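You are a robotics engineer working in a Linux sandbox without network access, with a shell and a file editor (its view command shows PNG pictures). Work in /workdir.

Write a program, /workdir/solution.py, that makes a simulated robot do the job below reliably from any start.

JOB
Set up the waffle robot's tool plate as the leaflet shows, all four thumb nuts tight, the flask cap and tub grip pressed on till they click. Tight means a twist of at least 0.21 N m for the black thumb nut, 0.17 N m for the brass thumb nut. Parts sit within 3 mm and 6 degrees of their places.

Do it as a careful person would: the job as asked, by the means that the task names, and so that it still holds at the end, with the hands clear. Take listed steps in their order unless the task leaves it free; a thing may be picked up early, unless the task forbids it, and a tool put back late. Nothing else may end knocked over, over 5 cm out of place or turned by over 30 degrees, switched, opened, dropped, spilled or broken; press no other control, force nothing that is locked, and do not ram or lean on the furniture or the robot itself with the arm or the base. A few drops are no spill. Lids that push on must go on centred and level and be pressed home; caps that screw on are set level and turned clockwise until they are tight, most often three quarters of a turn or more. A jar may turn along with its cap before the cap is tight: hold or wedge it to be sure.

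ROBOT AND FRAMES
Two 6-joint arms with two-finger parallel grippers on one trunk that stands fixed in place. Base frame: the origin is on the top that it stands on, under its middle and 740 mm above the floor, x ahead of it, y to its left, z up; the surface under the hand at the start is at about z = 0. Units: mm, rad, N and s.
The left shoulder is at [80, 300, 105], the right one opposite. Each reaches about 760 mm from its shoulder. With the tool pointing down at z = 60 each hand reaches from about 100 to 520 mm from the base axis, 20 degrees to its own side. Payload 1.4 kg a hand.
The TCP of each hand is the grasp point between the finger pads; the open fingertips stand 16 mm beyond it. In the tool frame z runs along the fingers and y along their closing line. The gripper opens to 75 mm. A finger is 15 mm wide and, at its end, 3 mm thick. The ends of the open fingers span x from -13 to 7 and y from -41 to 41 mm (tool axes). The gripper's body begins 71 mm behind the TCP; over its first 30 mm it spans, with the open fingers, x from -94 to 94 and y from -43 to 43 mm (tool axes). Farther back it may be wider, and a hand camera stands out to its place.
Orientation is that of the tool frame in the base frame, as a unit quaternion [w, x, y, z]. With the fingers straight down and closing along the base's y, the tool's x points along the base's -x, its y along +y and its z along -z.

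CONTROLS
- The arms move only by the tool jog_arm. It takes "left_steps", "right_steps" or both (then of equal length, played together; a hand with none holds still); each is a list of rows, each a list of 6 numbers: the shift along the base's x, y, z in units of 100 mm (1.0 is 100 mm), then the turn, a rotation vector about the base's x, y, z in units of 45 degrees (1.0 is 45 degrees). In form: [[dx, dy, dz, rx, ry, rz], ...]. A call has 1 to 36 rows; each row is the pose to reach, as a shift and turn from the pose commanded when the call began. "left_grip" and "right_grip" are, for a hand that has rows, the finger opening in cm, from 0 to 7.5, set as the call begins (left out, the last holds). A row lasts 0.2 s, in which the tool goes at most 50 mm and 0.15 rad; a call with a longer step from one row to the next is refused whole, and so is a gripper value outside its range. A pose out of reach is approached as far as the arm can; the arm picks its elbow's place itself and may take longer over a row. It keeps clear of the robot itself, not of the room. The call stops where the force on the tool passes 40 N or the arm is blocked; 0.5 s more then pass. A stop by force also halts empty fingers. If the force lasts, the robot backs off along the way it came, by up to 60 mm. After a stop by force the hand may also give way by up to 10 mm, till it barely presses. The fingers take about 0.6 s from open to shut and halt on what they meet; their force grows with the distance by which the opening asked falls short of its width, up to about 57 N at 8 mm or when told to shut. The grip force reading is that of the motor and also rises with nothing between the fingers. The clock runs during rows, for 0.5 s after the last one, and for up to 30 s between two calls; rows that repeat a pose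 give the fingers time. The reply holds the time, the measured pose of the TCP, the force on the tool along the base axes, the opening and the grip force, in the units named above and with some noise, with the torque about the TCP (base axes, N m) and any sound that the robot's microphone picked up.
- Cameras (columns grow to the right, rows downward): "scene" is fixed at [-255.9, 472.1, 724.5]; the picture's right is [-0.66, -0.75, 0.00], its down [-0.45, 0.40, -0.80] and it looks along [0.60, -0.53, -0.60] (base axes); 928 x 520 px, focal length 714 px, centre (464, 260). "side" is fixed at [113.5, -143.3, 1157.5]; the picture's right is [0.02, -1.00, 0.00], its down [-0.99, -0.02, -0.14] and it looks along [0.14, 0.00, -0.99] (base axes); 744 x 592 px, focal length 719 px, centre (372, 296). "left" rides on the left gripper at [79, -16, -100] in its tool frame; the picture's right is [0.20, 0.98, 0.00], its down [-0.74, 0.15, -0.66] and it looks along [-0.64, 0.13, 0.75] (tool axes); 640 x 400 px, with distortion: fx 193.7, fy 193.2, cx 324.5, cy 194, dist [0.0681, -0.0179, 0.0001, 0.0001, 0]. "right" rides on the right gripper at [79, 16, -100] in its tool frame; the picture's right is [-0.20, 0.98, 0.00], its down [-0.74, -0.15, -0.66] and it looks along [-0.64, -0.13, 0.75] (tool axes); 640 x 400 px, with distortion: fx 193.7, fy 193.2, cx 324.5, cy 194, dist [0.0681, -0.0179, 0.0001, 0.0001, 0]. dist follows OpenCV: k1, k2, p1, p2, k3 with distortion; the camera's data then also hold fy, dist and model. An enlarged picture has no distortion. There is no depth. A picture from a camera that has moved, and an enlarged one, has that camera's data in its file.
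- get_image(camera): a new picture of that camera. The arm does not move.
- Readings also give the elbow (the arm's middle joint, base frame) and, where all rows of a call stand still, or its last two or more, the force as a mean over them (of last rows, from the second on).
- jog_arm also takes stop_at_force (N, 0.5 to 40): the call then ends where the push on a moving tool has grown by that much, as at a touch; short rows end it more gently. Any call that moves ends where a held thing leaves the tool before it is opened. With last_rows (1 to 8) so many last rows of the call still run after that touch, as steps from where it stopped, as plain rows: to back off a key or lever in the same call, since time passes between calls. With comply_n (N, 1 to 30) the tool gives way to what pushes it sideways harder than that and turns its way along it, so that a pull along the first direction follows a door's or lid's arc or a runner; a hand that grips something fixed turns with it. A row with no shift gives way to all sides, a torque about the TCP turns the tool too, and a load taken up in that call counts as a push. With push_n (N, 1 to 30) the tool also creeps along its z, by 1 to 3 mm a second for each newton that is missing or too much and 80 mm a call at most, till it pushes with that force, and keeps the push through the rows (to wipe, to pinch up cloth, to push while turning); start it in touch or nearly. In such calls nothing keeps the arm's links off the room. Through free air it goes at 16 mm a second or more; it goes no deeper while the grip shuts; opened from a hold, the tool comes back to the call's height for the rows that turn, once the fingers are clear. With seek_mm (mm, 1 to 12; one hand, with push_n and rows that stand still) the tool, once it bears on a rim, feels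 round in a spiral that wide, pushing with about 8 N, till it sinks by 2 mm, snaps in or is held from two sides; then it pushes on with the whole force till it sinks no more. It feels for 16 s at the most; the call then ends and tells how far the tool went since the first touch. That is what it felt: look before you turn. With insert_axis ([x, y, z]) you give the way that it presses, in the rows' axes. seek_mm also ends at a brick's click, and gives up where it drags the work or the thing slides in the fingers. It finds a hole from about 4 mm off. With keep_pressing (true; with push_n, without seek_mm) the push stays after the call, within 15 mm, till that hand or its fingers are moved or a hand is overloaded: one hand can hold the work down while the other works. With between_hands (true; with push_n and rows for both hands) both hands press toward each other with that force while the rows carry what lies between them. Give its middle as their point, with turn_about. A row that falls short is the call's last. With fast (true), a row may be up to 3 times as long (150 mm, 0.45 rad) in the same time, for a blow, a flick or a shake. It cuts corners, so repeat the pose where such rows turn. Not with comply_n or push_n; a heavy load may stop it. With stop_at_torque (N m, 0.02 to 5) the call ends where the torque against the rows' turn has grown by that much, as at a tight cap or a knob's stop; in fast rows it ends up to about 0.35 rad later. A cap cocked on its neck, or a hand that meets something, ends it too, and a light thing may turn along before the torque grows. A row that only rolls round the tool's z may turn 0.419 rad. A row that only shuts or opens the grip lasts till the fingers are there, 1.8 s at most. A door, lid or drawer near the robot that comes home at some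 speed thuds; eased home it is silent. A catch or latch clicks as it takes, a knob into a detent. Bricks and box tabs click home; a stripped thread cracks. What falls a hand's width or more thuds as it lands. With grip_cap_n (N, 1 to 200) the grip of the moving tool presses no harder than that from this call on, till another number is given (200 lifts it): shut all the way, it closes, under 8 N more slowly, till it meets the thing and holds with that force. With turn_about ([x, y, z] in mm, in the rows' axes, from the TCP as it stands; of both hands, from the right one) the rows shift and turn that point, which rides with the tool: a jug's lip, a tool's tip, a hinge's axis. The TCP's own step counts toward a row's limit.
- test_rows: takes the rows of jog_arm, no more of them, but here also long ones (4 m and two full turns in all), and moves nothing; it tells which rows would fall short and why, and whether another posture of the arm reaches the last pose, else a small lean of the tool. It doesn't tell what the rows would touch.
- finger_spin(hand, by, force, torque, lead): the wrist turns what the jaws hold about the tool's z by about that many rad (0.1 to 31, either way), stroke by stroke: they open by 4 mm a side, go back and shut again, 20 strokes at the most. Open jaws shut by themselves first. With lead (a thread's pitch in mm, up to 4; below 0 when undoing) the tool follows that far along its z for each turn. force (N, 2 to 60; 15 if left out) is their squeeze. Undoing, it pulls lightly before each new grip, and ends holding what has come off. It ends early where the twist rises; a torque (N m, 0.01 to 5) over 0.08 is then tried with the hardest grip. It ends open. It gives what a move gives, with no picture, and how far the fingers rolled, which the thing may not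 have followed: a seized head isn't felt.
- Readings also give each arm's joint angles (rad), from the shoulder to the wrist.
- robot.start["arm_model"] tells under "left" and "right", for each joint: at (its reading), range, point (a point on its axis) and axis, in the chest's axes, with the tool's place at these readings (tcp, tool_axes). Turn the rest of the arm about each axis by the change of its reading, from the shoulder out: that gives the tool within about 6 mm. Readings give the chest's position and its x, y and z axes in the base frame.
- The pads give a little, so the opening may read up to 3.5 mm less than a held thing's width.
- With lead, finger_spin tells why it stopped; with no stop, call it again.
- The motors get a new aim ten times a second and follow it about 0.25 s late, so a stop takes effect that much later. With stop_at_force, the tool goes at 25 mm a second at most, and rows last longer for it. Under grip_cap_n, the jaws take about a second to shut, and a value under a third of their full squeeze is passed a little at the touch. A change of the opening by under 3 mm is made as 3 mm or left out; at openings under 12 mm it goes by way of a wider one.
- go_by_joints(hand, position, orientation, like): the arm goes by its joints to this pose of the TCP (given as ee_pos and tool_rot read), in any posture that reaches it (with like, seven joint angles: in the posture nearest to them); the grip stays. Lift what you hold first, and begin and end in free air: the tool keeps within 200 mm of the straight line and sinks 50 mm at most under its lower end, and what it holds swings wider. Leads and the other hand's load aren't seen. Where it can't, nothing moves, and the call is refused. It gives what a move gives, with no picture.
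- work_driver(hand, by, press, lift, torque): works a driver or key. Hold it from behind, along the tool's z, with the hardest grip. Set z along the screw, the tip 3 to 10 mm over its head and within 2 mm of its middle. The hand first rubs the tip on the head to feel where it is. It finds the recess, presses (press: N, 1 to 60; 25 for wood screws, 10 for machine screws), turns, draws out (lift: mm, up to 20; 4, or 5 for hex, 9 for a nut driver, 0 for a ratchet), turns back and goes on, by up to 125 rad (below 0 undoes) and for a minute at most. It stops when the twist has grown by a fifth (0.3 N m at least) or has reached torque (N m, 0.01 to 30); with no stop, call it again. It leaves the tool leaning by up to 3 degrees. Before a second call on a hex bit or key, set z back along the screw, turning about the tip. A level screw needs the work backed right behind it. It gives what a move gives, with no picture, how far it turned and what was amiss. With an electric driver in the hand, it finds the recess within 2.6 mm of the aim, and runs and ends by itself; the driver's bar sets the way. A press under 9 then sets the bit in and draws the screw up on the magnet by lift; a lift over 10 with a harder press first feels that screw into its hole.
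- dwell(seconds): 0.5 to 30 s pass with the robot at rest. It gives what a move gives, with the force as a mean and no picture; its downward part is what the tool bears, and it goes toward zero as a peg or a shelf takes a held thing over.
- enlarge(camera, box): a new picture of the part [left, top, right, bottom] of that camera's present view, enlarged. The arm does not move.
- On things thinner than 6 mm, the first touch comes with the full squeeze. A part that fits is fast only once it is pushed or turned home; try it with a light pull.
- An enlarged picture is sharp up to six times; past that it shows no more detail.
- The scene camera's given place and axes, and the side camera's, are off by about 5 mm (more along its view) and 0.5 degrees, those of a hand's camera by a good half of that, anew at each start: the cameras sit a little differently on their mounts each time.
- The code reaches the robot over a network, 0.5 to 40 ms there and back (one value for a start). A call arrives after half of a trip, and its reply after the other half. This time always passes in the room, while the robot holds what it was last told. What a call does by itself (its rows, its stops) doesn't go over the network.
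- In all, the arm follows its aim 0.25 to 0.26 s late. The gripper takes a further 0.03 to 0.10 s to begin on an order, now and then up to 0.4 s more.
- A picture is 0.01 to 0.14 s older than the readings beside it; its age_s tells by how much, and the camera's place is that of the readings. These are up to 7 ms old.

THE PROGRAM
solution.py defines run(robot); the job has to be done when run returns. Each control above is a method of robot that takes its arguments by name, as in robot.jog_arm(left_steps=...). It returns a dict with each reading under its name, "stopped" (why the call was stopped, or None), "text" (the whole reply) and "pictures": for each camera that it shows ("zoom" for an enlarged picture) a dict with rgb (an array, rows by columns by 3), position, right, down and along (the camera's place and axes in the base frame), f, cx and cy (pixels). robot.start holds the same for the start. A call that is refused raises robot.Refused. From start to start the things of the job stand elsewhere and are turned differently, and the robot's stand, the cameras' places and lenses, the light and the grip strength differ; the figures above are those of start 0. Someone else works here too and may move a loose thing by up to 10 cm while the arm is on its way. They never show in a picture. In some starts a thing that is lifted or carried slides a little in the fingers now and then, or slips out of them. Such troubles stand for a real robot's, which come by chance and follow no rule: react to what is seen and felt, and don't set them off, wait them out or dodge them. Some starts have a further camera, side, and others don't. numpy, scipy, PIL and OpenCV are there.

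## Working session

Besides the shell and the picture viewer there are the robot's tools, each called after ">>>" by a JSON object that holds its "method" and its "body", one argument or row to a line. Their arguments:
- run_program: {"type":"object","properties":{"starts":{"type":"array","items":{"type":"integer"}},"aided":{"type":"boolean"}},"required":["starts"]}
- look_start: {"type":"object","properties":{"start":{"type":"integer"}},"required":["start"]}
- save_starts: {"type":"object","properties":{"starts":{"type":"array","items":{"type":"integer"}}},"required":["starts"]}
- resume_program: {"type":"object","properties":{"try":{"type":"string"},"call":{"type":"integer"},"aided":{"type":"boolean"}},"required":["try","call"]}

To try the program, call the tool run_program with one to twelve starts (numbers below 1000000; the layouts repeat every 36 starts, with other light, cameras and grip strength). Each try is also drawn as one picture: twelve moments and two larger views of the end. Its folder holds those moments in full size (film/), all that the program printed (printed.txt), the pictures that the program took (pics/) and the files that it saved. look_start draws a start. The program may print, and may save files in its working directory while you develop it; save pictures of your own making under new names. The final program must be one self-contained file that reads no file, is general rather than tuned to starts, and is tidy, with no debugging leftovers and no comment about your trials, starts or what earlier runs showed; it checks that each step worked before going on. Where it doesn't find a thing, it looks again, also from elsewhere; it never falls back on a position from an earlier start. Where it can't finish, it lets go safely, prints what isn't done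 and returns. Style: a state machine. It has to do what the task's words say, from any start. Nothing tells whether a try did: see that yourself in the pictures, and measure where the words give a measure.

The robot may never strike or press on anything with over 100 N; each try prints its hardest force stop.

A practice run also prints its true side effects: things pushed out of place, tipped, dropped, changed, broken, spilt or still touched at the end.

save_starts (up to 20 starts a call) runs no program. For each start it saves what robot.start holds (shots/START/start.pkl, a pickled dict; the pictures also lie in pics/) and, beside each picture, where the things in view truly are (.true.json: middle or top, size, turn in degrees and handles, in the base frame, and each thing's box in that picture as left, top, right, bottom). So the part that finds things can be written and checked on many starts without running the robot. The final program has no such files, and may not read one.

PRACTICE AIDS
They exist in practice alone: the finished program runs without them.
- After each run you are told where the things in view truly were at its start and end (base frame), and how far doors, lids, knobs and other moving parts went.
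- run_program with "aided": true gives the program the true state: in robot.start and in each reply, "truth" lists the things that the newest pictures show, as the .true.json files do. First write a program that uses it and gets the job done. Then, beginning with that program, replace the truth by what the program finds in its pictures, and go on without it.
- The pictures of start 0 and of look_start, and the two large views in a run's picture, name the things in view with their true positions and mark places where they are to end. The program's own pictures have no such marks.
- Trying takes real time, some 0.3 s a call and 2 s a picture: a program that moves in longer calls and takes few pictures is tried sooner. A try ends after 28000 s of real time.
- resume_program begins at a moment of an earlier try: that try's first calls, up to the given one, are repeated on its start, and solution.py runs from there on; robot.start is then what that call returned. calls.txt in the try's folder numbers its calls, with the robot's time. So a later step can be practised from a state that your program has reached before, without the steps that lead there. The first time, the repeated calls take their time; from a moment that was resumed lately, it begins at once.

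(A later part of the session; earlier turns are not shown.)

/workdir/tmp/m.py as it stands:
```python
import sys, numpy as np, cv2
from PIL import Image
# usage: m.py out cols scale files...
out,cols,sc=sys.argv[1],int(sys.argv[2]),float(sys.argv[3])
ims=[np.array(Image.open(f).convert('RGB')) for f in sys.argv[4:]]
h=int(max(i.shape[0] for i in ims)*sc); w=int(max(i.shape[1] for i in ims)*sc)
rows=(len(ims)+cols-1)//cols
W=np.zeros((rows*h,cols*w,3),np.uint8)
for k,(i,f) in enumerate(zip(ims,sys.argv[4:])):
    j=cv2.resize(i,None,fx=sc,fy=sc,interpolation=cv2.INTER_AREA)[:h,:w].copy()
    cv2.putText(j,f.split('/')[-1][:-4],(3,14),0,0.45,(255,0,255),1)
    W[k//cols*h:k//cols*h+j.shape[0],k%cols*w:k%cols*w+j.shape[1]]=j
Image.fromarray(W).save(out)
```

View /workdir/runs/066_start235/film.png

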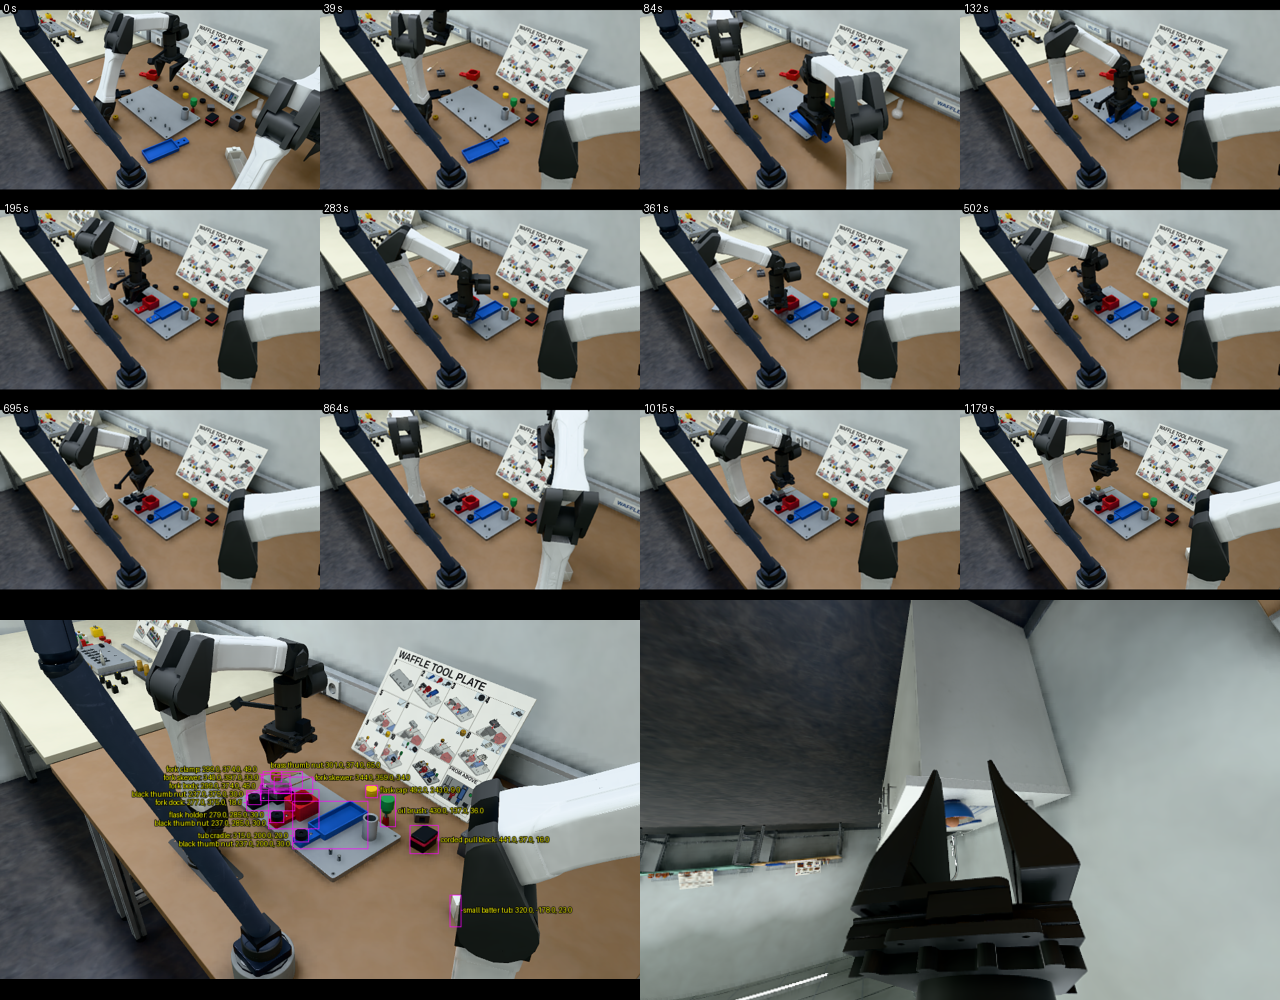

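```bash
cd /workdir && grep -v test_rows runs/066_start235/log.txt | grep -E "^\[[0-9]+\|[0-9]+s\] [A-Z!]" | cut -c1-130 | awk -F'[[|]' '$2>=540' | head -120
```

```text
[543|991s] CHOOSE brass nut try 1 missing []
[545|994s] SEARCH 
[547|996s] !! Blocked
[547|996s] BACK_OFF 
[555|1002s] CHOOSE brass nut try 2 missing []
[555|1003s] SEARCH 
[570|1031s] CHOOSE brass nut try 3 missing []
[570|1031s] CLEAR_WAY 
[570|1031s] SHOVE 
[586|1069s] SEARCH 
[618|1166s] CHOOSE brass nut try 4 missing []
[620|1172s] APPROACH brass left w24+14 tilt -29 skew 0,10 at [135 337 0] -> [235 -25 0]
[625|1177s] !! Blocked
[625|1177s] BACK_OFF 
[631|1184s] CHOOSE brass nut try 5 missing []
[635|1191s] CLEAR_WAY 
[635|1191s] SHOVE 
[647|1219s] SEARCH 
[676|1280s] CHOOSE brass nut try 6 missing []
[678|1285s] APPROACH brass left w24+14 tilt -30 skew 0 at [132 389 0] -> final
[685|1294s] GRASP 
[690|1298s] CARRY 
[692|1305s] ALIGN 
[694|1308s] INSERT [0.7 -0.3 11.3][-0.1 -0.2 0.1]
[695|1310s] ALIGN 
[697|1312s] INSERT [0.3 -0.1 11.8][-0.3 -0.9 0.1]
[698|1314s] RELEASE [0.4 -0.4 4.1][-0.3 -0.0 -0.0]
[701|1317s] CHOOSE brass nut try 7 missing []
[701|1317s] REACH_NUT [-0.1 0.1 5.5] 0.1
[705|1323s] RUN_DOWN [0.1 -0.0 5.3] 0.6
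[708|1335s] RUN_DOWN [0.6 -0.5 5.3] 0.8
[711|1346s] RUN_DOWN [0.8 -0.7 5.1] 1.0
[714|1355s] RUN_DOWN [1.1 -1.2 4.4] 1.1
[717|1365s] RUN_DOWN [1.6 -1.0 3.8] 1.2
[720|1374s] RUN_DOWN [1.6 -1.1 3.0] 1.2
[723|1385s] RUN_DOWN [1.8 -1.0 2.6] 1.2
[726|1395s] RUN_DOWN [2.0 -1.0 2.2] 1.2
[729|1406s] RUN_DOWN [2.0 -0.9 1.5] 1.3
[732|1420s] RUN_DOWN [2.3 -1.3 1.0] 1.3
[735|1428s] TIGHTEN [2.5 -1.2 0.3] 1.5
[755|1461s] CHECK [3.3 -1.4 -0.2] 1.3
[755|1461s] CHOOSE brass nut try 8 missing []
[757|1462s] APPROACH brass left w24+14 tilt 0 skew 0 at [308 372 51] -> final
[763|1471s] GRASP 
[768|1476s] CARRY 
[770|1480s] PUT_BACK 
[771|1487s] !! Blocked
[771|1487s] BACK_OFF 
[772|1490s] PUT_BACK 
[773|1495s] !! Blocked
[773|1496s] BACK_OFF 
[774|1499s] PUT_BACK 
[775|1505s] !! Blocked
[775|1505s] BACK_OFF 
[776|1507s] PUT_BACK 
[777|1512s] !! Blocked
[777|1512s] BACK_OFF 
[778|1515s] PUT_BACK 
[779|1519s] !! Blocked
[779|1519s] BACK_OFF 
[780|1522s] PUT_BACK 
[781|1527s] !! Blocked
[781|1527s] BACK_OFF 
[782|1530s] PUT_BACK 
[783|1536s] !! Blocked
[783|1536s] BACK_OFF 
[784|1538s] PUT_BACK 
[785|1543s] !! Blocked
[785|1543s] BACK_OFF 
[786|1546s] PUT_BACK 
[787|1552s] !! Blocked
[787|1552s] BACK_OFF 
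[788|1555s] PUT_BACK 
[789|1559s] !! Blocked
[789|1559s] BACK_OFF 
[790|1562s] PUT_BACK 
[791|1566s] !! Blocked
[791|1566s] ABANDON 
[795|1584s] REPORT 
```

```bash
cd /workdir && awk -F'[[|]' '$2>=683 && $2<=772' runs/066_start235/log.txt | grep -v test_rows | cut -c1-210 | sed "s/{'grip_cap_n': 26, 'stop_at_torque': 0.1, 'fast': True, 'left_grip': 0.0}/STROKE/; s/jog_ar //" | head -190
```

```text
[683|1292s]   view 160 left brass 0.97
[684|1293s]     l 2 [-1.0 -1.1 -19.8]  -> [130.3 385.3 36.1] F [-0 1 2] M [-0.08 0.00 -0.03] gap 38.4 0.1  stops so far: 1, the hardest at 40 N t988
[684|1293s]       at [0.4 -0.4 -0.2]
[685|1294s]   view 161 left brass 0.94
[685|1294s] GRASP 
[686|1294s]     l 1 [-0.4 0.5 -5.9]  -> [130.0 385.7 30.9] F [-1 1 2] M [-0.03 0.03 0.01] gap 38.4 0.0  stops so far: 1, the hardest at 40 N t989
[686|1294s]       at [0.0 -0.1 0.7]
[687|1295s]     l 1 [0.0 0.2 -4.4]  -> [130.4 385.9 25.9] F [0 0 1] M [-0.07 -0.01 0.06] gap 38.4 0.0  stops so far: 1, the hardest at 40 N t990
[687|1295s]       at [0.4 -0.0 -0.3]
[688|1296s]     l 1 [0.0 0.0 0.0] {'grip_cap_n': 200.0, 'left_grip': 0.0} -> [130.4 385.9 26.0] F [-1 -2 1] M [0.02 -0.04 0.05] gap 22.3 54.8  stops so far: 1, the hardest at 40 N t990
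[689|1297s]     l 2 [0.8 0.2 9.7]  -> [132.5 387.6 32.8] F [-1 1 -4] M [0.06 -0.11 0.01] gap 22.3 55.0  stops so far: 1, the hardest at 40 N t991
[689|1297s]       at [2.1 1.8 -1.2]
[690|1298s]   view 162 left brass 0.94
[690|1298s]       held err [-172.2 17.6 -43.8][1.6 0.3 -78.4] slide [0.2 0.2 -0.1][-0.3 -1.0 -0.2]
[690|1298s] CARRY 
[691|1304s]     l 19 [169.3 -21.7 47.3]  -> [298.4 366.0 81.3] F [0 0 1] M [0.04 0.06 -0.02] gap 22.3 55.2  stops so far: 1, the hardest at 40 N t996
[691|1304s]       at [-2.3 0.5 -1.8]
[692|1305s]   view 163 left dock 0.98 clamp 1.00 body 0.82 brass 0.97
[692|1305s]       held err [-2.4 1.9 20.4][0.2 0.6 0.3] slide [0.2 0.1 -0.1][-0.2 -1.1 -0.1]
[692|1305s] ALIGN 
[693|1307s]     l 2 [2.3 -1.6 -9.0]  -> [301.2 364.7 72.1] F [0 0 1] M [0.07 0.08 0.02] gap 22.3 54.7  stops so far: 1, the hardest at 40 N t997
[693|1307s]       at [0.4 0.3 -0.2]
[694|1308s]   view 164 left dock 0.97 clamp 1.00 body 0.82 brass 0.93
[694|1308s]       held err [0.7 -0.3 11.3][-0.1 -0.2 0.1] slide [0.3 0.1 -0.1][-0.2 -1.0 -0.1]
[694|1308s] INSERT [0.7 -0.3 11.3][-0.1 -0.2 0.1]
[695|1310s]     l 3 [-1.2 0.8 -8.4]  -> [302.2 363.1 68.0] F [-6 1 9] M [0.07 0.05 0.05] gap 22.3 54.9  stops so far: 1, the hardest at 40 N t999
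[695|1310s]       at [1.7 -1.9 3.8]
[695|1310s] ALIGN 
[696|1311s]     l 1 [0.1 -0.3 9.4]  -> [301.4 363.6 73.5] F [-1 -1 -3] M [-0.02 -0.07 -0.03] gap 22.3 55.8  stops so far: 1, the hardest at 40 N t1000
[696|1311s]       at [0.9 -1.3 1.7]
[697|1312s]   view 165 left dock 0.93 clamp 0.95 body 0.90 skewer 0.94 brass 0.97
[697|1312s]       held err [0.3 -0.1 11.8][-0.3 -0.9 0.1] slide [0.3 0.1 -0.2][-0.2 -1.0 -0.1]
[697|1312s] INSERT [0.3 -0.1 11.8][-0.3 -0.9 0.1]
[698|1314s]     l 3 [-0.2 -0.1 -10.0]  -> [301.3 363.6 65.5] F [-4 1 3] M [0.10 0.12 -0.05] gap 22.3 55.0  stops so far: 1, the hardest at 40 N t1001
[698|1314s]       at [0.5 -0.1 0.6]
[698|1314s] RELEASE [0.4 -0.4 4.1][-0.3 -0.0 -0.0]
[699|1316s]     l 1 [0.0 0.0 0.0] {'left_grip': 2.9} -> [301.5 362.7 64.9] F [-1 2 2] M [-0.05 -0.01 -0.01] gap 29.2 0.0  stops so far: 1, the hardest at 40 N t1002
[700|1317s]     l 4 [0.5 -1.6 30.0]  -> [302.3 362.0 92.6] F [-0 -0 -2] M [0.01 -0.05 0.01] gap 29.2 0.0  stops so far: 1, the hardest at 40 N t1003
[700|1317s]       at [0.9 -0.3 -0.4]
[701|1317s]   view 166 left dock 0.98 clamp 0.99 body 0.91 skewer 0.96 brass 0.96
[701|1317s] CHOOSE brass nut try 7 missing []
[701|1317s] REACH_NUT [-0.1 0.1 5.5] 0.1
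[702|1320s]     l 8 [0.2 4.4 2.0]  -> [302.0 366.1 97.0] F [-1 0 2] M [-0.04 0.01 -0.03] gap 29.2 0.1  stops so far: 1, the hardest at 40 N t1006
[702|1320s]       at [0.7 -0.1 0.5]
[703|1320s]     l 1 [0.0 0.0 0.0] {'left_grip': 3.6} -> [302.1 367.0 96.1] F [3 2 1] M [-0.07 -0.01 0.01] gap 36.3 0.0  stops so far: 1, the hardest at 40 N t1007
[704|1322s]   view 167 left dock 0.96 clamp 0.98 brass 0.91 body 0.73 plate 0.97 nut 0.89
[705|1323s]     l 4 [-0.8 -1.5 -25.1]  -> [300.1 364.9 71.6] F [2 2 2] M [-0.04 0.03 0.00] gap 36.3 0.1  stops so far: 1, the hardest at 40 N t1008
[705|1323s]       at [-1.2 -0.2 -0.2]
[705|1323s] RUN_DOWN [0.1 -0.0 5.3] 0.6
[706|1331s]     l 12 [5.6 7.1 4.7] STROKE -> [306.5 372.6 75.5] F [3 -1 0] M [-0.07 -0.08 0.07] gap 22.5 21.5  stops so far: 1, the hard
[706|1331s]       at [-0.1 0.9 0.2]
[707|1334s]     l 12 [-6.1 -7.2 -4.3] {'fast': True, 'left_grip': 3.6} -> [302.7 365.6 71.6] F [1 1 1] M [0.02 -0.03 -0.06] gap 35.6 0.0  stops so far: 1, the hardest at 40 N t1017
[707|1334s]       at [1.4 -0.2 0.5]
[708|1335s]   view 168 left clamp 0.95 dock 0.96 body 0.81 brass 0.93
[708|1335s] RUN_DOWN [0.6 -0.5 5.3] 0.8
[709|1343s]     l 13 [3.5 8.1 3.4] STROKE -> [305.8 374.1 75.0] F [2 -0 0] M [0.05 -0.01 0.07] gap 22.8 26.0  stops so far: 1, the harde
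[709|1343s]       at [0.6 2.1 0.2]
[710|1345s]     l 13 [-5.7 -8.2 -4.0] {'fast': True, 'left_grip': 3.6} -> [299.2 365.8 70.6] F [1 1 3] M [0.03 -0.01 -0.06] gap 35.9 0.1  stops so far: 1, the hardest at 40 N t1027
[710|1345s]       at [-1.2 0.4 -0.4]
[711|1346s]   view 169 left clamp 0.96 dock 0.98 body 0.71 brass 0.92
[711|1346s] RUN_DOWN [0.8 -0.7 5.1] 1.0
[712|1352s]     l 12 [6.6 8.1 4.4] STROKE -> [305.7 372.5 74.3] F [4 -1 -1] M [-0.03 0.04 0.05] gap 23.0 26.1  stops so far: 1, the hard
[712|1352s]       at [0.2 -0.1 -0.5]
[713|1354s]     l 12 [-5.3 -7.9 -4.1] {'fast': True, 'left_grip': 3.6} -> [301.2 366.4 71.2] F [2 1 0] M [-0.05 -0.05 -0.05] gap 36.1 0.0  stops so far: 1, the hardest at 40 N t1035
[713|1354s]       at [0.6 0.5 0.3]
[714|1355s]   view 170 left clamp 0.96 dock 0.96 body 0.64 brass 0.91
[714|1355s] RUN_DOWN [1.1 -1.2 4.4] 1.1
[715|1361s]     l 12 [4.4 8.1 3.0] STROKE -> [305.5 372.8 74.3] F [4 -1 6] M [-0.12 0.11 0.08] gap 23.0 27.1  stops so far: 1, the harde
[715|1361s]       at [0.4 -0.2 0.3]
[716|1364s]     l 12 [-5.4 -8.1 -4.0] {'fast': True, 'left_grip': 3.6} -> [299.7 366.3 69.6] F [3 1 1] M [0.04 0.05 -0.06] gap 35.9 0.0  stops so far: 1, the hardest at 40 N t1043
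[716|1364s]       at [-0.5 -0.0 -0.5]
[717|1364s]   view 171 left clamp 0.95 dock 0.96 body 0.71 brass 0.94
[717|1365s] RUN_DOWN [1.6 -1.0 3.8] 1.2
[718|1371s]     l 12 [5.5 8.3 4.1] STROKE -> [305.6 372.1 73.4] F [4 -0 0] M [0.02 0.02 0.06] gap 22.5 26.4  stops so far: 1, the hardes
[718|1371s]       at [0.8 -1.2 -0.1]
[719|1373s]     l 12 [-5.2 -8.3 -4.1] {'fast': True, 'left_grip': 3.6} -> [299.7 365.8 69.8] F [0 2 1] M [-0.01 -0.08 -0.09] gap 35.6 0.1  stops so far: 1, the hardest at 40 N t1051
[719|1373s]       at [-0.3 -0.5 0.2]
[720|1374s]   view 172 left clamp 0.92 dock 0.96 body 0.63 brass 0.92
[720|1374s] RUN_DOWN [1.6 -1.1 3.0] 1.2
[721|1381s]     l 12 [5.7 8.1 2.9] STROKE -> [305.4 373.0 73.6] F [4 -2 3] M [0.04 0.01 0.05] gap 22.5 26.4  stops so far: 1, the hardes
[721|1381s]       at [0.4 0.4 0.9]
[722|1383s]     l 12 [-5.4 -7.6 -3.9] {'fast': True, 'left_grip': 3.6} -> [301.0 367.1 69.3] F [2 2 -0] M [0.07 -0.05 -0.06] gap 36.6 0.1  stops so far: 1, the hardest at 40 N t1061
[722|1383s]       at [1.0 0.8 0.5]
[723|1385s]   view 173 left clamp 0.91 dock 0.96 body 0.71 brass 0.89
[723|1385s] RUN_DOWN [1.8 -1.0 2.6] 1.2
[724|1392s]     l 12 [4.4 7.2 3.2] STROKE -> [305.5 372.4 72.6] F [4 -1 3] M [-0.12 -0.03 0.06] gap 22.8 26.6  stops so far: 1, the hard
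[724|1392s]       at [0.8 -0.3 0.4]
[725|1394s]     l 12 [-5.7 -8.0 -4.1] {'fast': True, 'left_grip': 3.6} -> [299.1 366.0 68.3] F [3 2 1] M [-0.03 0.01 -0.04] gap 35.6 0.0  stops so far: 1, the hardest at 40 N t1069
[725|1394s]       at [-0.6 -0.2 -0.1]
[726|1395s]   view 174 left clamp 0.89 dock 0.97 body 0.79 brass 0.90
[726|1395s] RUN_DOWN [2.0 -1.0 2.2] 1.2
[727|1402s]     l 12 [5.5 8.2 3.7] STROKE -> [305.1 372.4 72.0] F [4 -0 1] M [-0.04 0.04 0.05] gap 23.0 26.5  stops so far: 1, the harde
[727|1402s]       at [1.0 -0.5 0.3]
[728|1405s]     l 12 [-5.5 -8.1 -4.1] {'fast': True, 'left_grip': 3.6} -> [299.5 365.1 67.5] F [3 2 2] M [-0.02 0.03 -0.01] gap 36.1 0.0  stops so far: 1, the hardest at 40 N t1077
[728|1405s]       at [0.4 -1.0 -0.3]
[729|1406s]   view 175 left clamp 0.96 dock 0.97 body 0.78 brass 0.88
[729|1406s] RUN_DOWN [2.0 -0.9 1.5] 1.3
[730|1416s]     l 12 [5.4 9.0 3.7] STROKE -> [305.5 372.4 71.0] F [4 -1 3] M [-0.16 -0.02 0.05] gap 23.0 25.8  stops so far: 1, the hard
[730|1416s]       at [1.6 -0.3 -0.0]
[731|1419s]     l 12 [-5.8 -8.1 -4.0] {'fast': True, 'left_grip': 3.6} -> [298.9 367.2 67.3] F [4 2 2] M [0.02 -0.02 -0.04] gap 36.1 0.0  stops so far: 1, the hardest at 40 N t1085
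[731|1419s]       at [-0.2 1.2 0.2]
[732|1420s]   view 176 left clamp 0.96 dock 0.95 body 0.73 brass 0.87
[732|1420s] RUN_DOWN [2.3 -1.3 1.0] 1.3
[733|1425s]     l 12 [4.9 7.4 3.7] STROKE -> [300.7 370.8 70.8] F [5 1 2] M [-0.12 -0.02 -0.13] gap 22.5 25.2 stopped in row 5 (left han
[733|1425s]       at [-3.0 -2.4 0.1]
[734|1427s]     l 5 [-3.3 -5.8 -3.6] {'fast': True, 'left_grip': 3.6} -> [297.8 364.9 66.7] F [3 1 2] M [0.03 0.00 -0.08] gap 35.4 0.1  stops so far: 1, the hardest at 40 N t1090
[734|1427s]       at [-0.9 -1.7 -0.7]
[735|1428s]   view 177 left clamp 0.93 dock 0.96 body 0.77 brass 0.87
[735|1428s] TIGHTEN [2.5 -1.2 0.3] 1.5
[736|1429s]     l 1 [0.0 0.0 0.0] {'grip_cap_n': 200.0, 'left_grip': 0.0} -> [299.0 366.1 66.7] F [-1 -0 -0] M [0.01 0.00 -0.01] gap 22.8 54.8  stops so far: 1, the hardest at 40 N t1092
[737|1431s]     l 2 [1.6 2.3 0.6]  -> [299.4 367.4 66.7] F [-3 -2 -0] M [-0.01 0.05 0.19] gap 22.8 55.0  stops so far: 1, the hardest at 40 N t1092
[737|1431s]       at [1.0 0.9 -0.1]
[738|1433s]     l 2 [1.6 1.0 0.1]  -> [299.7 367.3 67.3] F [-3 -2 -1] M [-0.02 0.06 0.18] gap 22.8 55.1  stops so far: 1, the hardest at 40 N t1093
[738|1433s]       at [1.4 0.7 0.2]
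[739|1434s]     l 2 [-0.1 0.2 0.2]  -> [299.7 367.8 67.3] F [-3 -2 -1] M [0.01 0.06 0.19] gap 22.8 54.5  stops so far: 1, the hardest at 40 N t1094
[739|1434s]       at [1.5 1.1 0.0]
[740|1436s]     l 2 [-0.1 0.2 0.2]  -> [299.7 367.7 67.5] F [-4 -2 -0] M [-0.06 0.07 0.23] gap 22.8 54.4  stops so far: 1, the hardest at 40 N t1095
[740|1436s]       at [1.6 0.8 -0.0]
[741|1438s]     l 2 [-0.1 0.2 0.2]  -> [299.5 368.0 67.7] F [-3 -2 -0] M [0.01 0.12 0.25] gap 22.8 55.3  stops so far: 1, the hardest at 40 N t1096
[741|1438s]       at [1.5 1.0 -0.1]
[742|1439s]     l 2 [-1.6 -0.5 0.4]  -> [299.1 368.6 68.0] F [-1 -1 -1] M [0.03 0.10 0.28] gap 22.5 54.9  stops so far: 1, the hardest at 40 N t1097
[742|1439s]       at [1.2 1.3 -0.1]
[743|1441s]     l 2 [-0.1 -0.0 0.3]  -> [299.4 368.7 68.3] F [-5 -2 -0] M [0.05 -0.03 0.27] gap 22.3 55.2  stops so far: 1, the hardest at 40 N t1098
[743|1441s]       at [1.5 1.2 -0.0]
[744|1443s]     l 2 [1.6 1.0 0.0]  -> [299.7 369.6 68.3] F [-3 -1 -1] M [0.03 0.11 0.31] gap 22.3 54.9  stops so far: 1, the hardest at 40 N t1099
[744|1443s]       at [1.9 1.8 -0.3]
[745|1445s]     l 2 [-1.8 -0.5 0.5]  -> [300.2 369.5 68.7] F [3 1 0] M [0.03 0.13 0.41] gap 22.3 54.9  stops so far: 1, the hardest at 40 N t1100
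[745|1445s]       at [2.4 1.5 -0.2]
[746|1447s]     l 2 [1.7 1.1 -0.0]  -> [300.5 369.8 69.1] F [4 2 0] M [-0.02 0.05 0.34] gap 22.3 55.5  stops so far: 1, the hardest at 40 N t1101
[746|1447s]       at [2.6 1.5 -0.1]
[747|1449s]     l 2 [0.1 0.4 0.2]  -> [300.6 369.8 69.3] F [-4 -1 0] M [0.04 0.02 0.44] gap 22.3 54.9  stops so far: 1, the hardest at 40 N t1102
[747|1449s]       at [2.7 1.2 -0.1]
[748|1451s]     l 2 [0.1 0.3 0.2]  -> [300.7 370.2 69.5] F [-3 -1 -1] M [0.02 0.10 0.48] gap 22.3 55.1  stops so far: 1, the hardest at 40 N t1103
[748|1451s]       at [2.8 1.2 -0.2]
[749|1453s]     l 1 [-2.6 -1.2 -0.1]  -> [299.8 369.8 69.4] F [4 1 1] M [-0.01 0.01 0.05] gap 22.3 55.2  stops so far: 1, the hardest at 40 N t1103
[749|1453s]       at [1.9 1.0 -0.2]
[750|1454s]     l 1 [-0.4 -0.1 -0.0]  -> [299.0 370.1 69.4] F [3 2 -0] M [-0.02 0.03 -0.05] gap 22.3 54.7  stops so far: 1, the hardest at 40 N t1104
[750|1454s]       at [1.1 1.4 -0.0]
[751|1456s]     l 1 [-0.0 -0.1 -0.1]  -> [299.1 370.2 69.3] F [4 2 -0] M [-0.03 -0.01 -0.06] gap 22.3 54.9  stops so far: 1, the hardest at 40 N t1105
[751|1456s]       at [1.2 1.6 -0.1]
[752|1457s]     l 1 [-0.0 -0.1 -0.1]  -> [299.0 370.2 69.1] F [0 1 1] M [-0.03 0.02 -0.23] gap 22.3 55.5  stops so far: 1, the hardest at 40 N t1106
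[752|1457s]       at [1.1 1.7 -0.2]
[753|1458s]     l 1 [0.0 0.0 0.0] {'left_grip': 3.6} -> [297.3 369.0 69.3] F [1 0 0] M [0.06 -0.03 -0.03] gap 36.1 0.0  stops so far: 1, the hardest at 40 N t1106
[754|1459s]     l 4 [0.5 0.7 29.1]  -> [296.7 369.2 98.3] F [0 0 -4] M [0.08 0.03 -0.03] gap 36.1 0.1  stops so far: 1, the hardest at 40 N t1108
[754|1459s]       at [-0.5 0.4 1.0]
[755|1461s]   view 178 left dock 0.94 brass 0.92 clamp 1.00 body 0.66 plate 0.99 skewer 0.99
[755|1461s] CHECK [3.3 -1.4 -0.2] 1.3
[755|1461s] CHOOSE brass nut try 8 missing []
[757|1462s] APPROACH brass left w24+14 tilt 0 skew 0 at [308 372 51] -> final
[758|1466s]     l 26 [9.1 3.1 23.8]  -> [306.0 372.0 121.3] F [3 0 1] M [0.01 -0.01 0.03] gap 36.1 0.0  stops so far: 1, the hardest at 40 N t1115
[758|1466s]       at [0.3 -1.0 -1.8]
[759|1467s]     l 1 [0.0 0.0 0.0] {'left_grip': 3.8} -> [306.1 372.0 121.4] F [-1 0 -2] M [0.00 -0.05 0.02] gap 39.1 0.1  stops so far: 1, the hardest at 40 N t1116
[760|1468s]     l 2 [0.4 2.3 -21.3]  -> [305.6 374.4 101.6] F [0 -1 2] M [-0.02 0.04 0.02] gap 39.1 0.0  stops so far: 1, the hardest at 40 N t1117
[760|1468s]       at [0.3 1.0 0.8]
[761|1469s]   view 179 left clamp 0.78 dock 0.92 body 0.44 skewer 0.98 brass 0.90
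[762|1470s]     l 2 [0.1 -0.1 -20.7]  -> [305.4 373.8 80.6] F [1 0 2] M [-0.01 0.02 0.00] gap 39.1 0.1  stops so far: 1, the hardest at 40 N t1118
[762|1470s]       at [-0.2 -0.3 -0.1]
[763|1471s]   view 180 left brass 0.94 clamp 0.90 dock 0.98 body 0.42
[763|1471s] GRASP 
[764|1472s]     l 1 [0.5 -1.6 -6.2]  -> [306.1 373.6 74.5] F [0 1 2] M [-0.02 0.04 0.00] gap 39.1 0.0  stops so far: 1, the hardest at 40 N t1119
[764|1472s]       at [0.1 0.6 -0.2]
[765|1472s]     l 1 [-0.0 -0.4 -3.9]  -> [306.1 373.1 71.4] F [-1 1 1] M [0.01 0.01 0.01] gap 39.1 0.1  stops so far: 1, the hardest at 40 N t1120
[765|1472s]       at [0.1 0.1 0.7]
[766|1473s]     l 1 [0.0 0.0 0.0] {'grip_cap_n': 200.0, 'left_grip': 0.0} -> [306.1 372.7 71.0] F [-1 1 1] M [-0.07 0.03 -0.02] gap 22.5 54.8  stops so far: 1, the hardest at 40 N t1121
[767|1475s]     l 2 [-0.4 -0.4 10.4]  -> [307.0 372.8 79.0] F [-3 0 -3] M [0.04 0.00 0.01] gap 22.5 54.9  stops so far: 1, the hardest at 40 N t1122
[767|1475s]       at [1.0 0.1 -0.0]
[768|1476s]   view 181 left clamp 0.86 body 0.52 dock 0.96 brass 0.93
[768|1476s]       held err [4.3 0.3 7.4][-0.4 0.9 2.9] slide [0.3 -0.1 0.1][0.0 0.9 -0.0]
[768|1476s] CARRY 
[769|1479s]     l 3 [-3.4 0.8 12.5]  -> [302.3 371.0 94.0] F [0 0 -1] M [0.01 0.10 0.03] gap 22.5 54.5  stops so far: 1, the hardest at 40 N t1123
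[769|1479s]       at [-0.3 -1.7 0.7]
[770|1480s]   view 182 left clamp 0.68 holder 0.95 body 0.43 skewer 0.17 dock 0.90 brass 0.92
[770|1480s]       held err [-0.2 -2.0 22.8][-0.3 0.2 -0.0] slide [0.3 -0.1 0.2][0.1 0.9 0.0]
[770|1480s] PUT_BACK 
[771|1487s]     l 9 [3.5 1.9 -49.3]  -> [305.2 374.3 67.4] F [-3 -1 5] M [-0.16 -0.22 -0.02] gap 22.5 54.6 stopped in row 9 (left hand): the force on the tool passed its limit at 52 N (the readings stops
[771|1487s]       at [-1.2 1.5 22.8]
[771|1487s] !! Blocked
[771|1487s] BACK_OFF 
[772|1490s]     l 4 [0.4 1.5 31.4]  -> [302.4 374.8 96.6] F [-0 0 -5] M [0.08 -0.02 0.04] gap 22.5 55.0  stops so far: 2, the hardest at 52 N t1128
[772|1490s]       at [-2.6 0.6 -0.8]
[772|1490s] PUT_BACK 
```

```bash
cd /workdir && python3 tmp/m.py tmp/o.jpg 3 0.8 runs/066_start235/v163.jpg runs/066_start235/v166.jpg runs/066_start235/v167.jpg runs/066_start235/v170.jpg runs/066_start235/v175.jpg runs/066_start235/v178.jpg runs/066_start235/v179.jpg runs/066_start235/v180.jpg runs/066_start235/v181.jpg; grep -E "CHECK|APPROACH|body [01]" runs/066_start235/log.txt | awk -F'[[|]' '$2>=380 && $2<=700' | cut -c1-140 | head -70
```

```text
[399|781s] APPROACH skewer left w12+14 tilt -5 skew 0 at [172 610 1] -> final
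[408|796s] APPROACH skewer left w12+14 tilt -1 skew 0 at [173 609 2] -> final
[423|825s]   view 114 left body 0.95 dock 0.98 holder 0.98 plate 1.00 skewer 0.94
[442|852s] APPROACH skewer left w12+14 tilt 0 skew 0 at [175 608 0] -> final
[458|870s]   view 120 left body 0.92 dock 0.97 holder 1.00 plate 1.00 skewer 0.91
[460|874s]   view 121 left body 0.94 dock 0.96 holder 1.00 plate 1.00 skewer 0.92
[462|876s]   view 122 left body 0.94 dock 0.97 holder 1.00 plate 1.00 skewer 0.93
[464|878s]   view 123 left body 0.93 dock 0.97 holder 1.00 plate 1.00 skewer 0.92
[469|891s]   view 124 left body 0.94 dock 0.96 plate 0.98 holder 1.00 skewer 1.00
[469|891s] CHECK [-0.6 -0.1 -0.0] 0.6
[471|892s] APPROACH skewer left w12+14 tilt 20 skew 0 at [351 720 0] -> final
[487|922s]   view 129 left body 0.93 holder 1.00 dock 0.95 skewer 1.00 cap 0.96 plate 0.99 skewer 0.90
[489|925s]   view 130 left body 0.94 dock 0.94 holder 1.00 skewer 0.99 cap 0.88 plate 1.00 skewer 0.92
[494|937s]   view 131 left body 0.91 dock 0.94 holder 1.00 skewer 0.99 plate 1.00 cap 0.93 skewer 0.93
[494|937s] CHECK [-0.3 0.2 -0.0] 0.3
[496|938s] APPROACH clamp left w36+14 tilt 0 skew 0 at [52 494 0] -> final
[510|957s]   view 136 left dock 0.83 plate 0.89 body 0.85 nut 0.84 skewer 0.95 holder 0.99 nut 0.95 skewer 0.92 clamp 0.93
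[512|960s]   view 137 left dock 0.85 nut 0.82 body 0.82 skewer 0.97 plate 0.89 holder 0.98 skewer 0.91 nut 0.93 clamp 0.89
[514|962s]   view 138 left dock 0.86 nut 0.83 body 0.88 skewer 0.95 plate 0.89 holder 0.99 skewer 0.92 nut 0.93 clamp 0.87
[516|964s]   view 139 left dock 0.86 nut 0.81 body 0.89 skewer 0.96 plate 0.86 holder 0.99 skewer 0.91 nut 0.94 clamp 0.87
[524|973s]   view 140 left dock 0.92 body 0.93 nut 0.81 skewer 1.00 skewer 0.92 plate 0.72 holder 0.98 clamp 0.97
[524|974s] CHECK [-0.4 0.0 0.2] 0.3
[528|977s] APPROACH brass left w24+14 tilt -19 skew 0,-10 at [140 318 0] -> [173 164 0]
[543|991s]   view 143 left dock 0.85 plate 0.89 nut 0.77 clamp 0.76 body 0.94 brass 0.95
[555|1002s]   view 144 left dock 0.83 plate 0.89 clamp 0.82 nut 0.77 body 0.90
[563|1017s]   view 145 right holder 0.97 cradle 0.96 plate 0.89 dock 0.85 nut 0.81 nut 0.92 nut 0.93 clamp 0.93 body 0.95 skewer 0.89 skewer
[570|1027s]   view 146 right holder 0.93 plate 0.93 dock 0.78 clamp 0.94 cradle 0.78 nut 0.88 nut 0.91 body 0.88 skewer 0.69
[593|1089s]   view 147 right holder 0.99 dock 0.86 cradle 0.93 clamp 0.94 plate 0.95 body 0.86 nut 0.85 nut 0.88 nut 0.88 skewer 0.77
[611|1143s]   view 150 left dock 0.65 holder 0.94 clamp 0.72 plate 0.92 nut 0.78 body 0.86 skewer 0.96 skewer 0.90
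[618|1159s]   view 151 left holder 0.96 plate 0.92 dock 0.80 cradle 0.99 clamp 1.00 body 0.82 nut 0.93 nut 0.90 nut 0.70 skewer 0.89 skewer 
[620|1172s] APPROACH brass left w24+14 tilt -29 skew 0,10 at [135 337 0] -> [235 -25 0]
[631|1184s]   view 153 left holder 0.96 dock 0.77 plate 0.92 clamp 0.89 body 0.86 nut 0.81 nut 0.84 cap 0.95 brass 0.97 skewer 0.76 skewer 0
[654|1230s]   view 155 left dock 0.80 clamp 0.84 plate 0.96 body 0.89 skewer 0.88 nut 0.76
[662|1243s]   view 156 right holder 0.97 plate 0.84 clamp 0.93 cradle 0.94 dock 0.87 nut 0.92 nut 0.94 body 0.94 nut 0.83 skewer 0.86 skewer
[676|1272s]   view 158 left holder 0.97 dock 0.74 clamp 0.85 plate 0.93 cradle 0.99 body 0.92 nut 0.90 nut 0.92 nut 0.72 skewer 0.77
[678|1285s] APPROACH brass left w24+14 tilt -30 skew 0 at [132 389 0] -> final
[692|1305s]   view 163 left dock 0.98 clamp 1.00 body 0.82 brass 0.97
[694|1308s]   view 164 left dock 0.97 clamp 1.00 body 0.82 brass 0.93
[697|1312s]   view 165 left dock 0.93 clamp 0.95 body 0.90 skewer 0.94 brass 0.97
```

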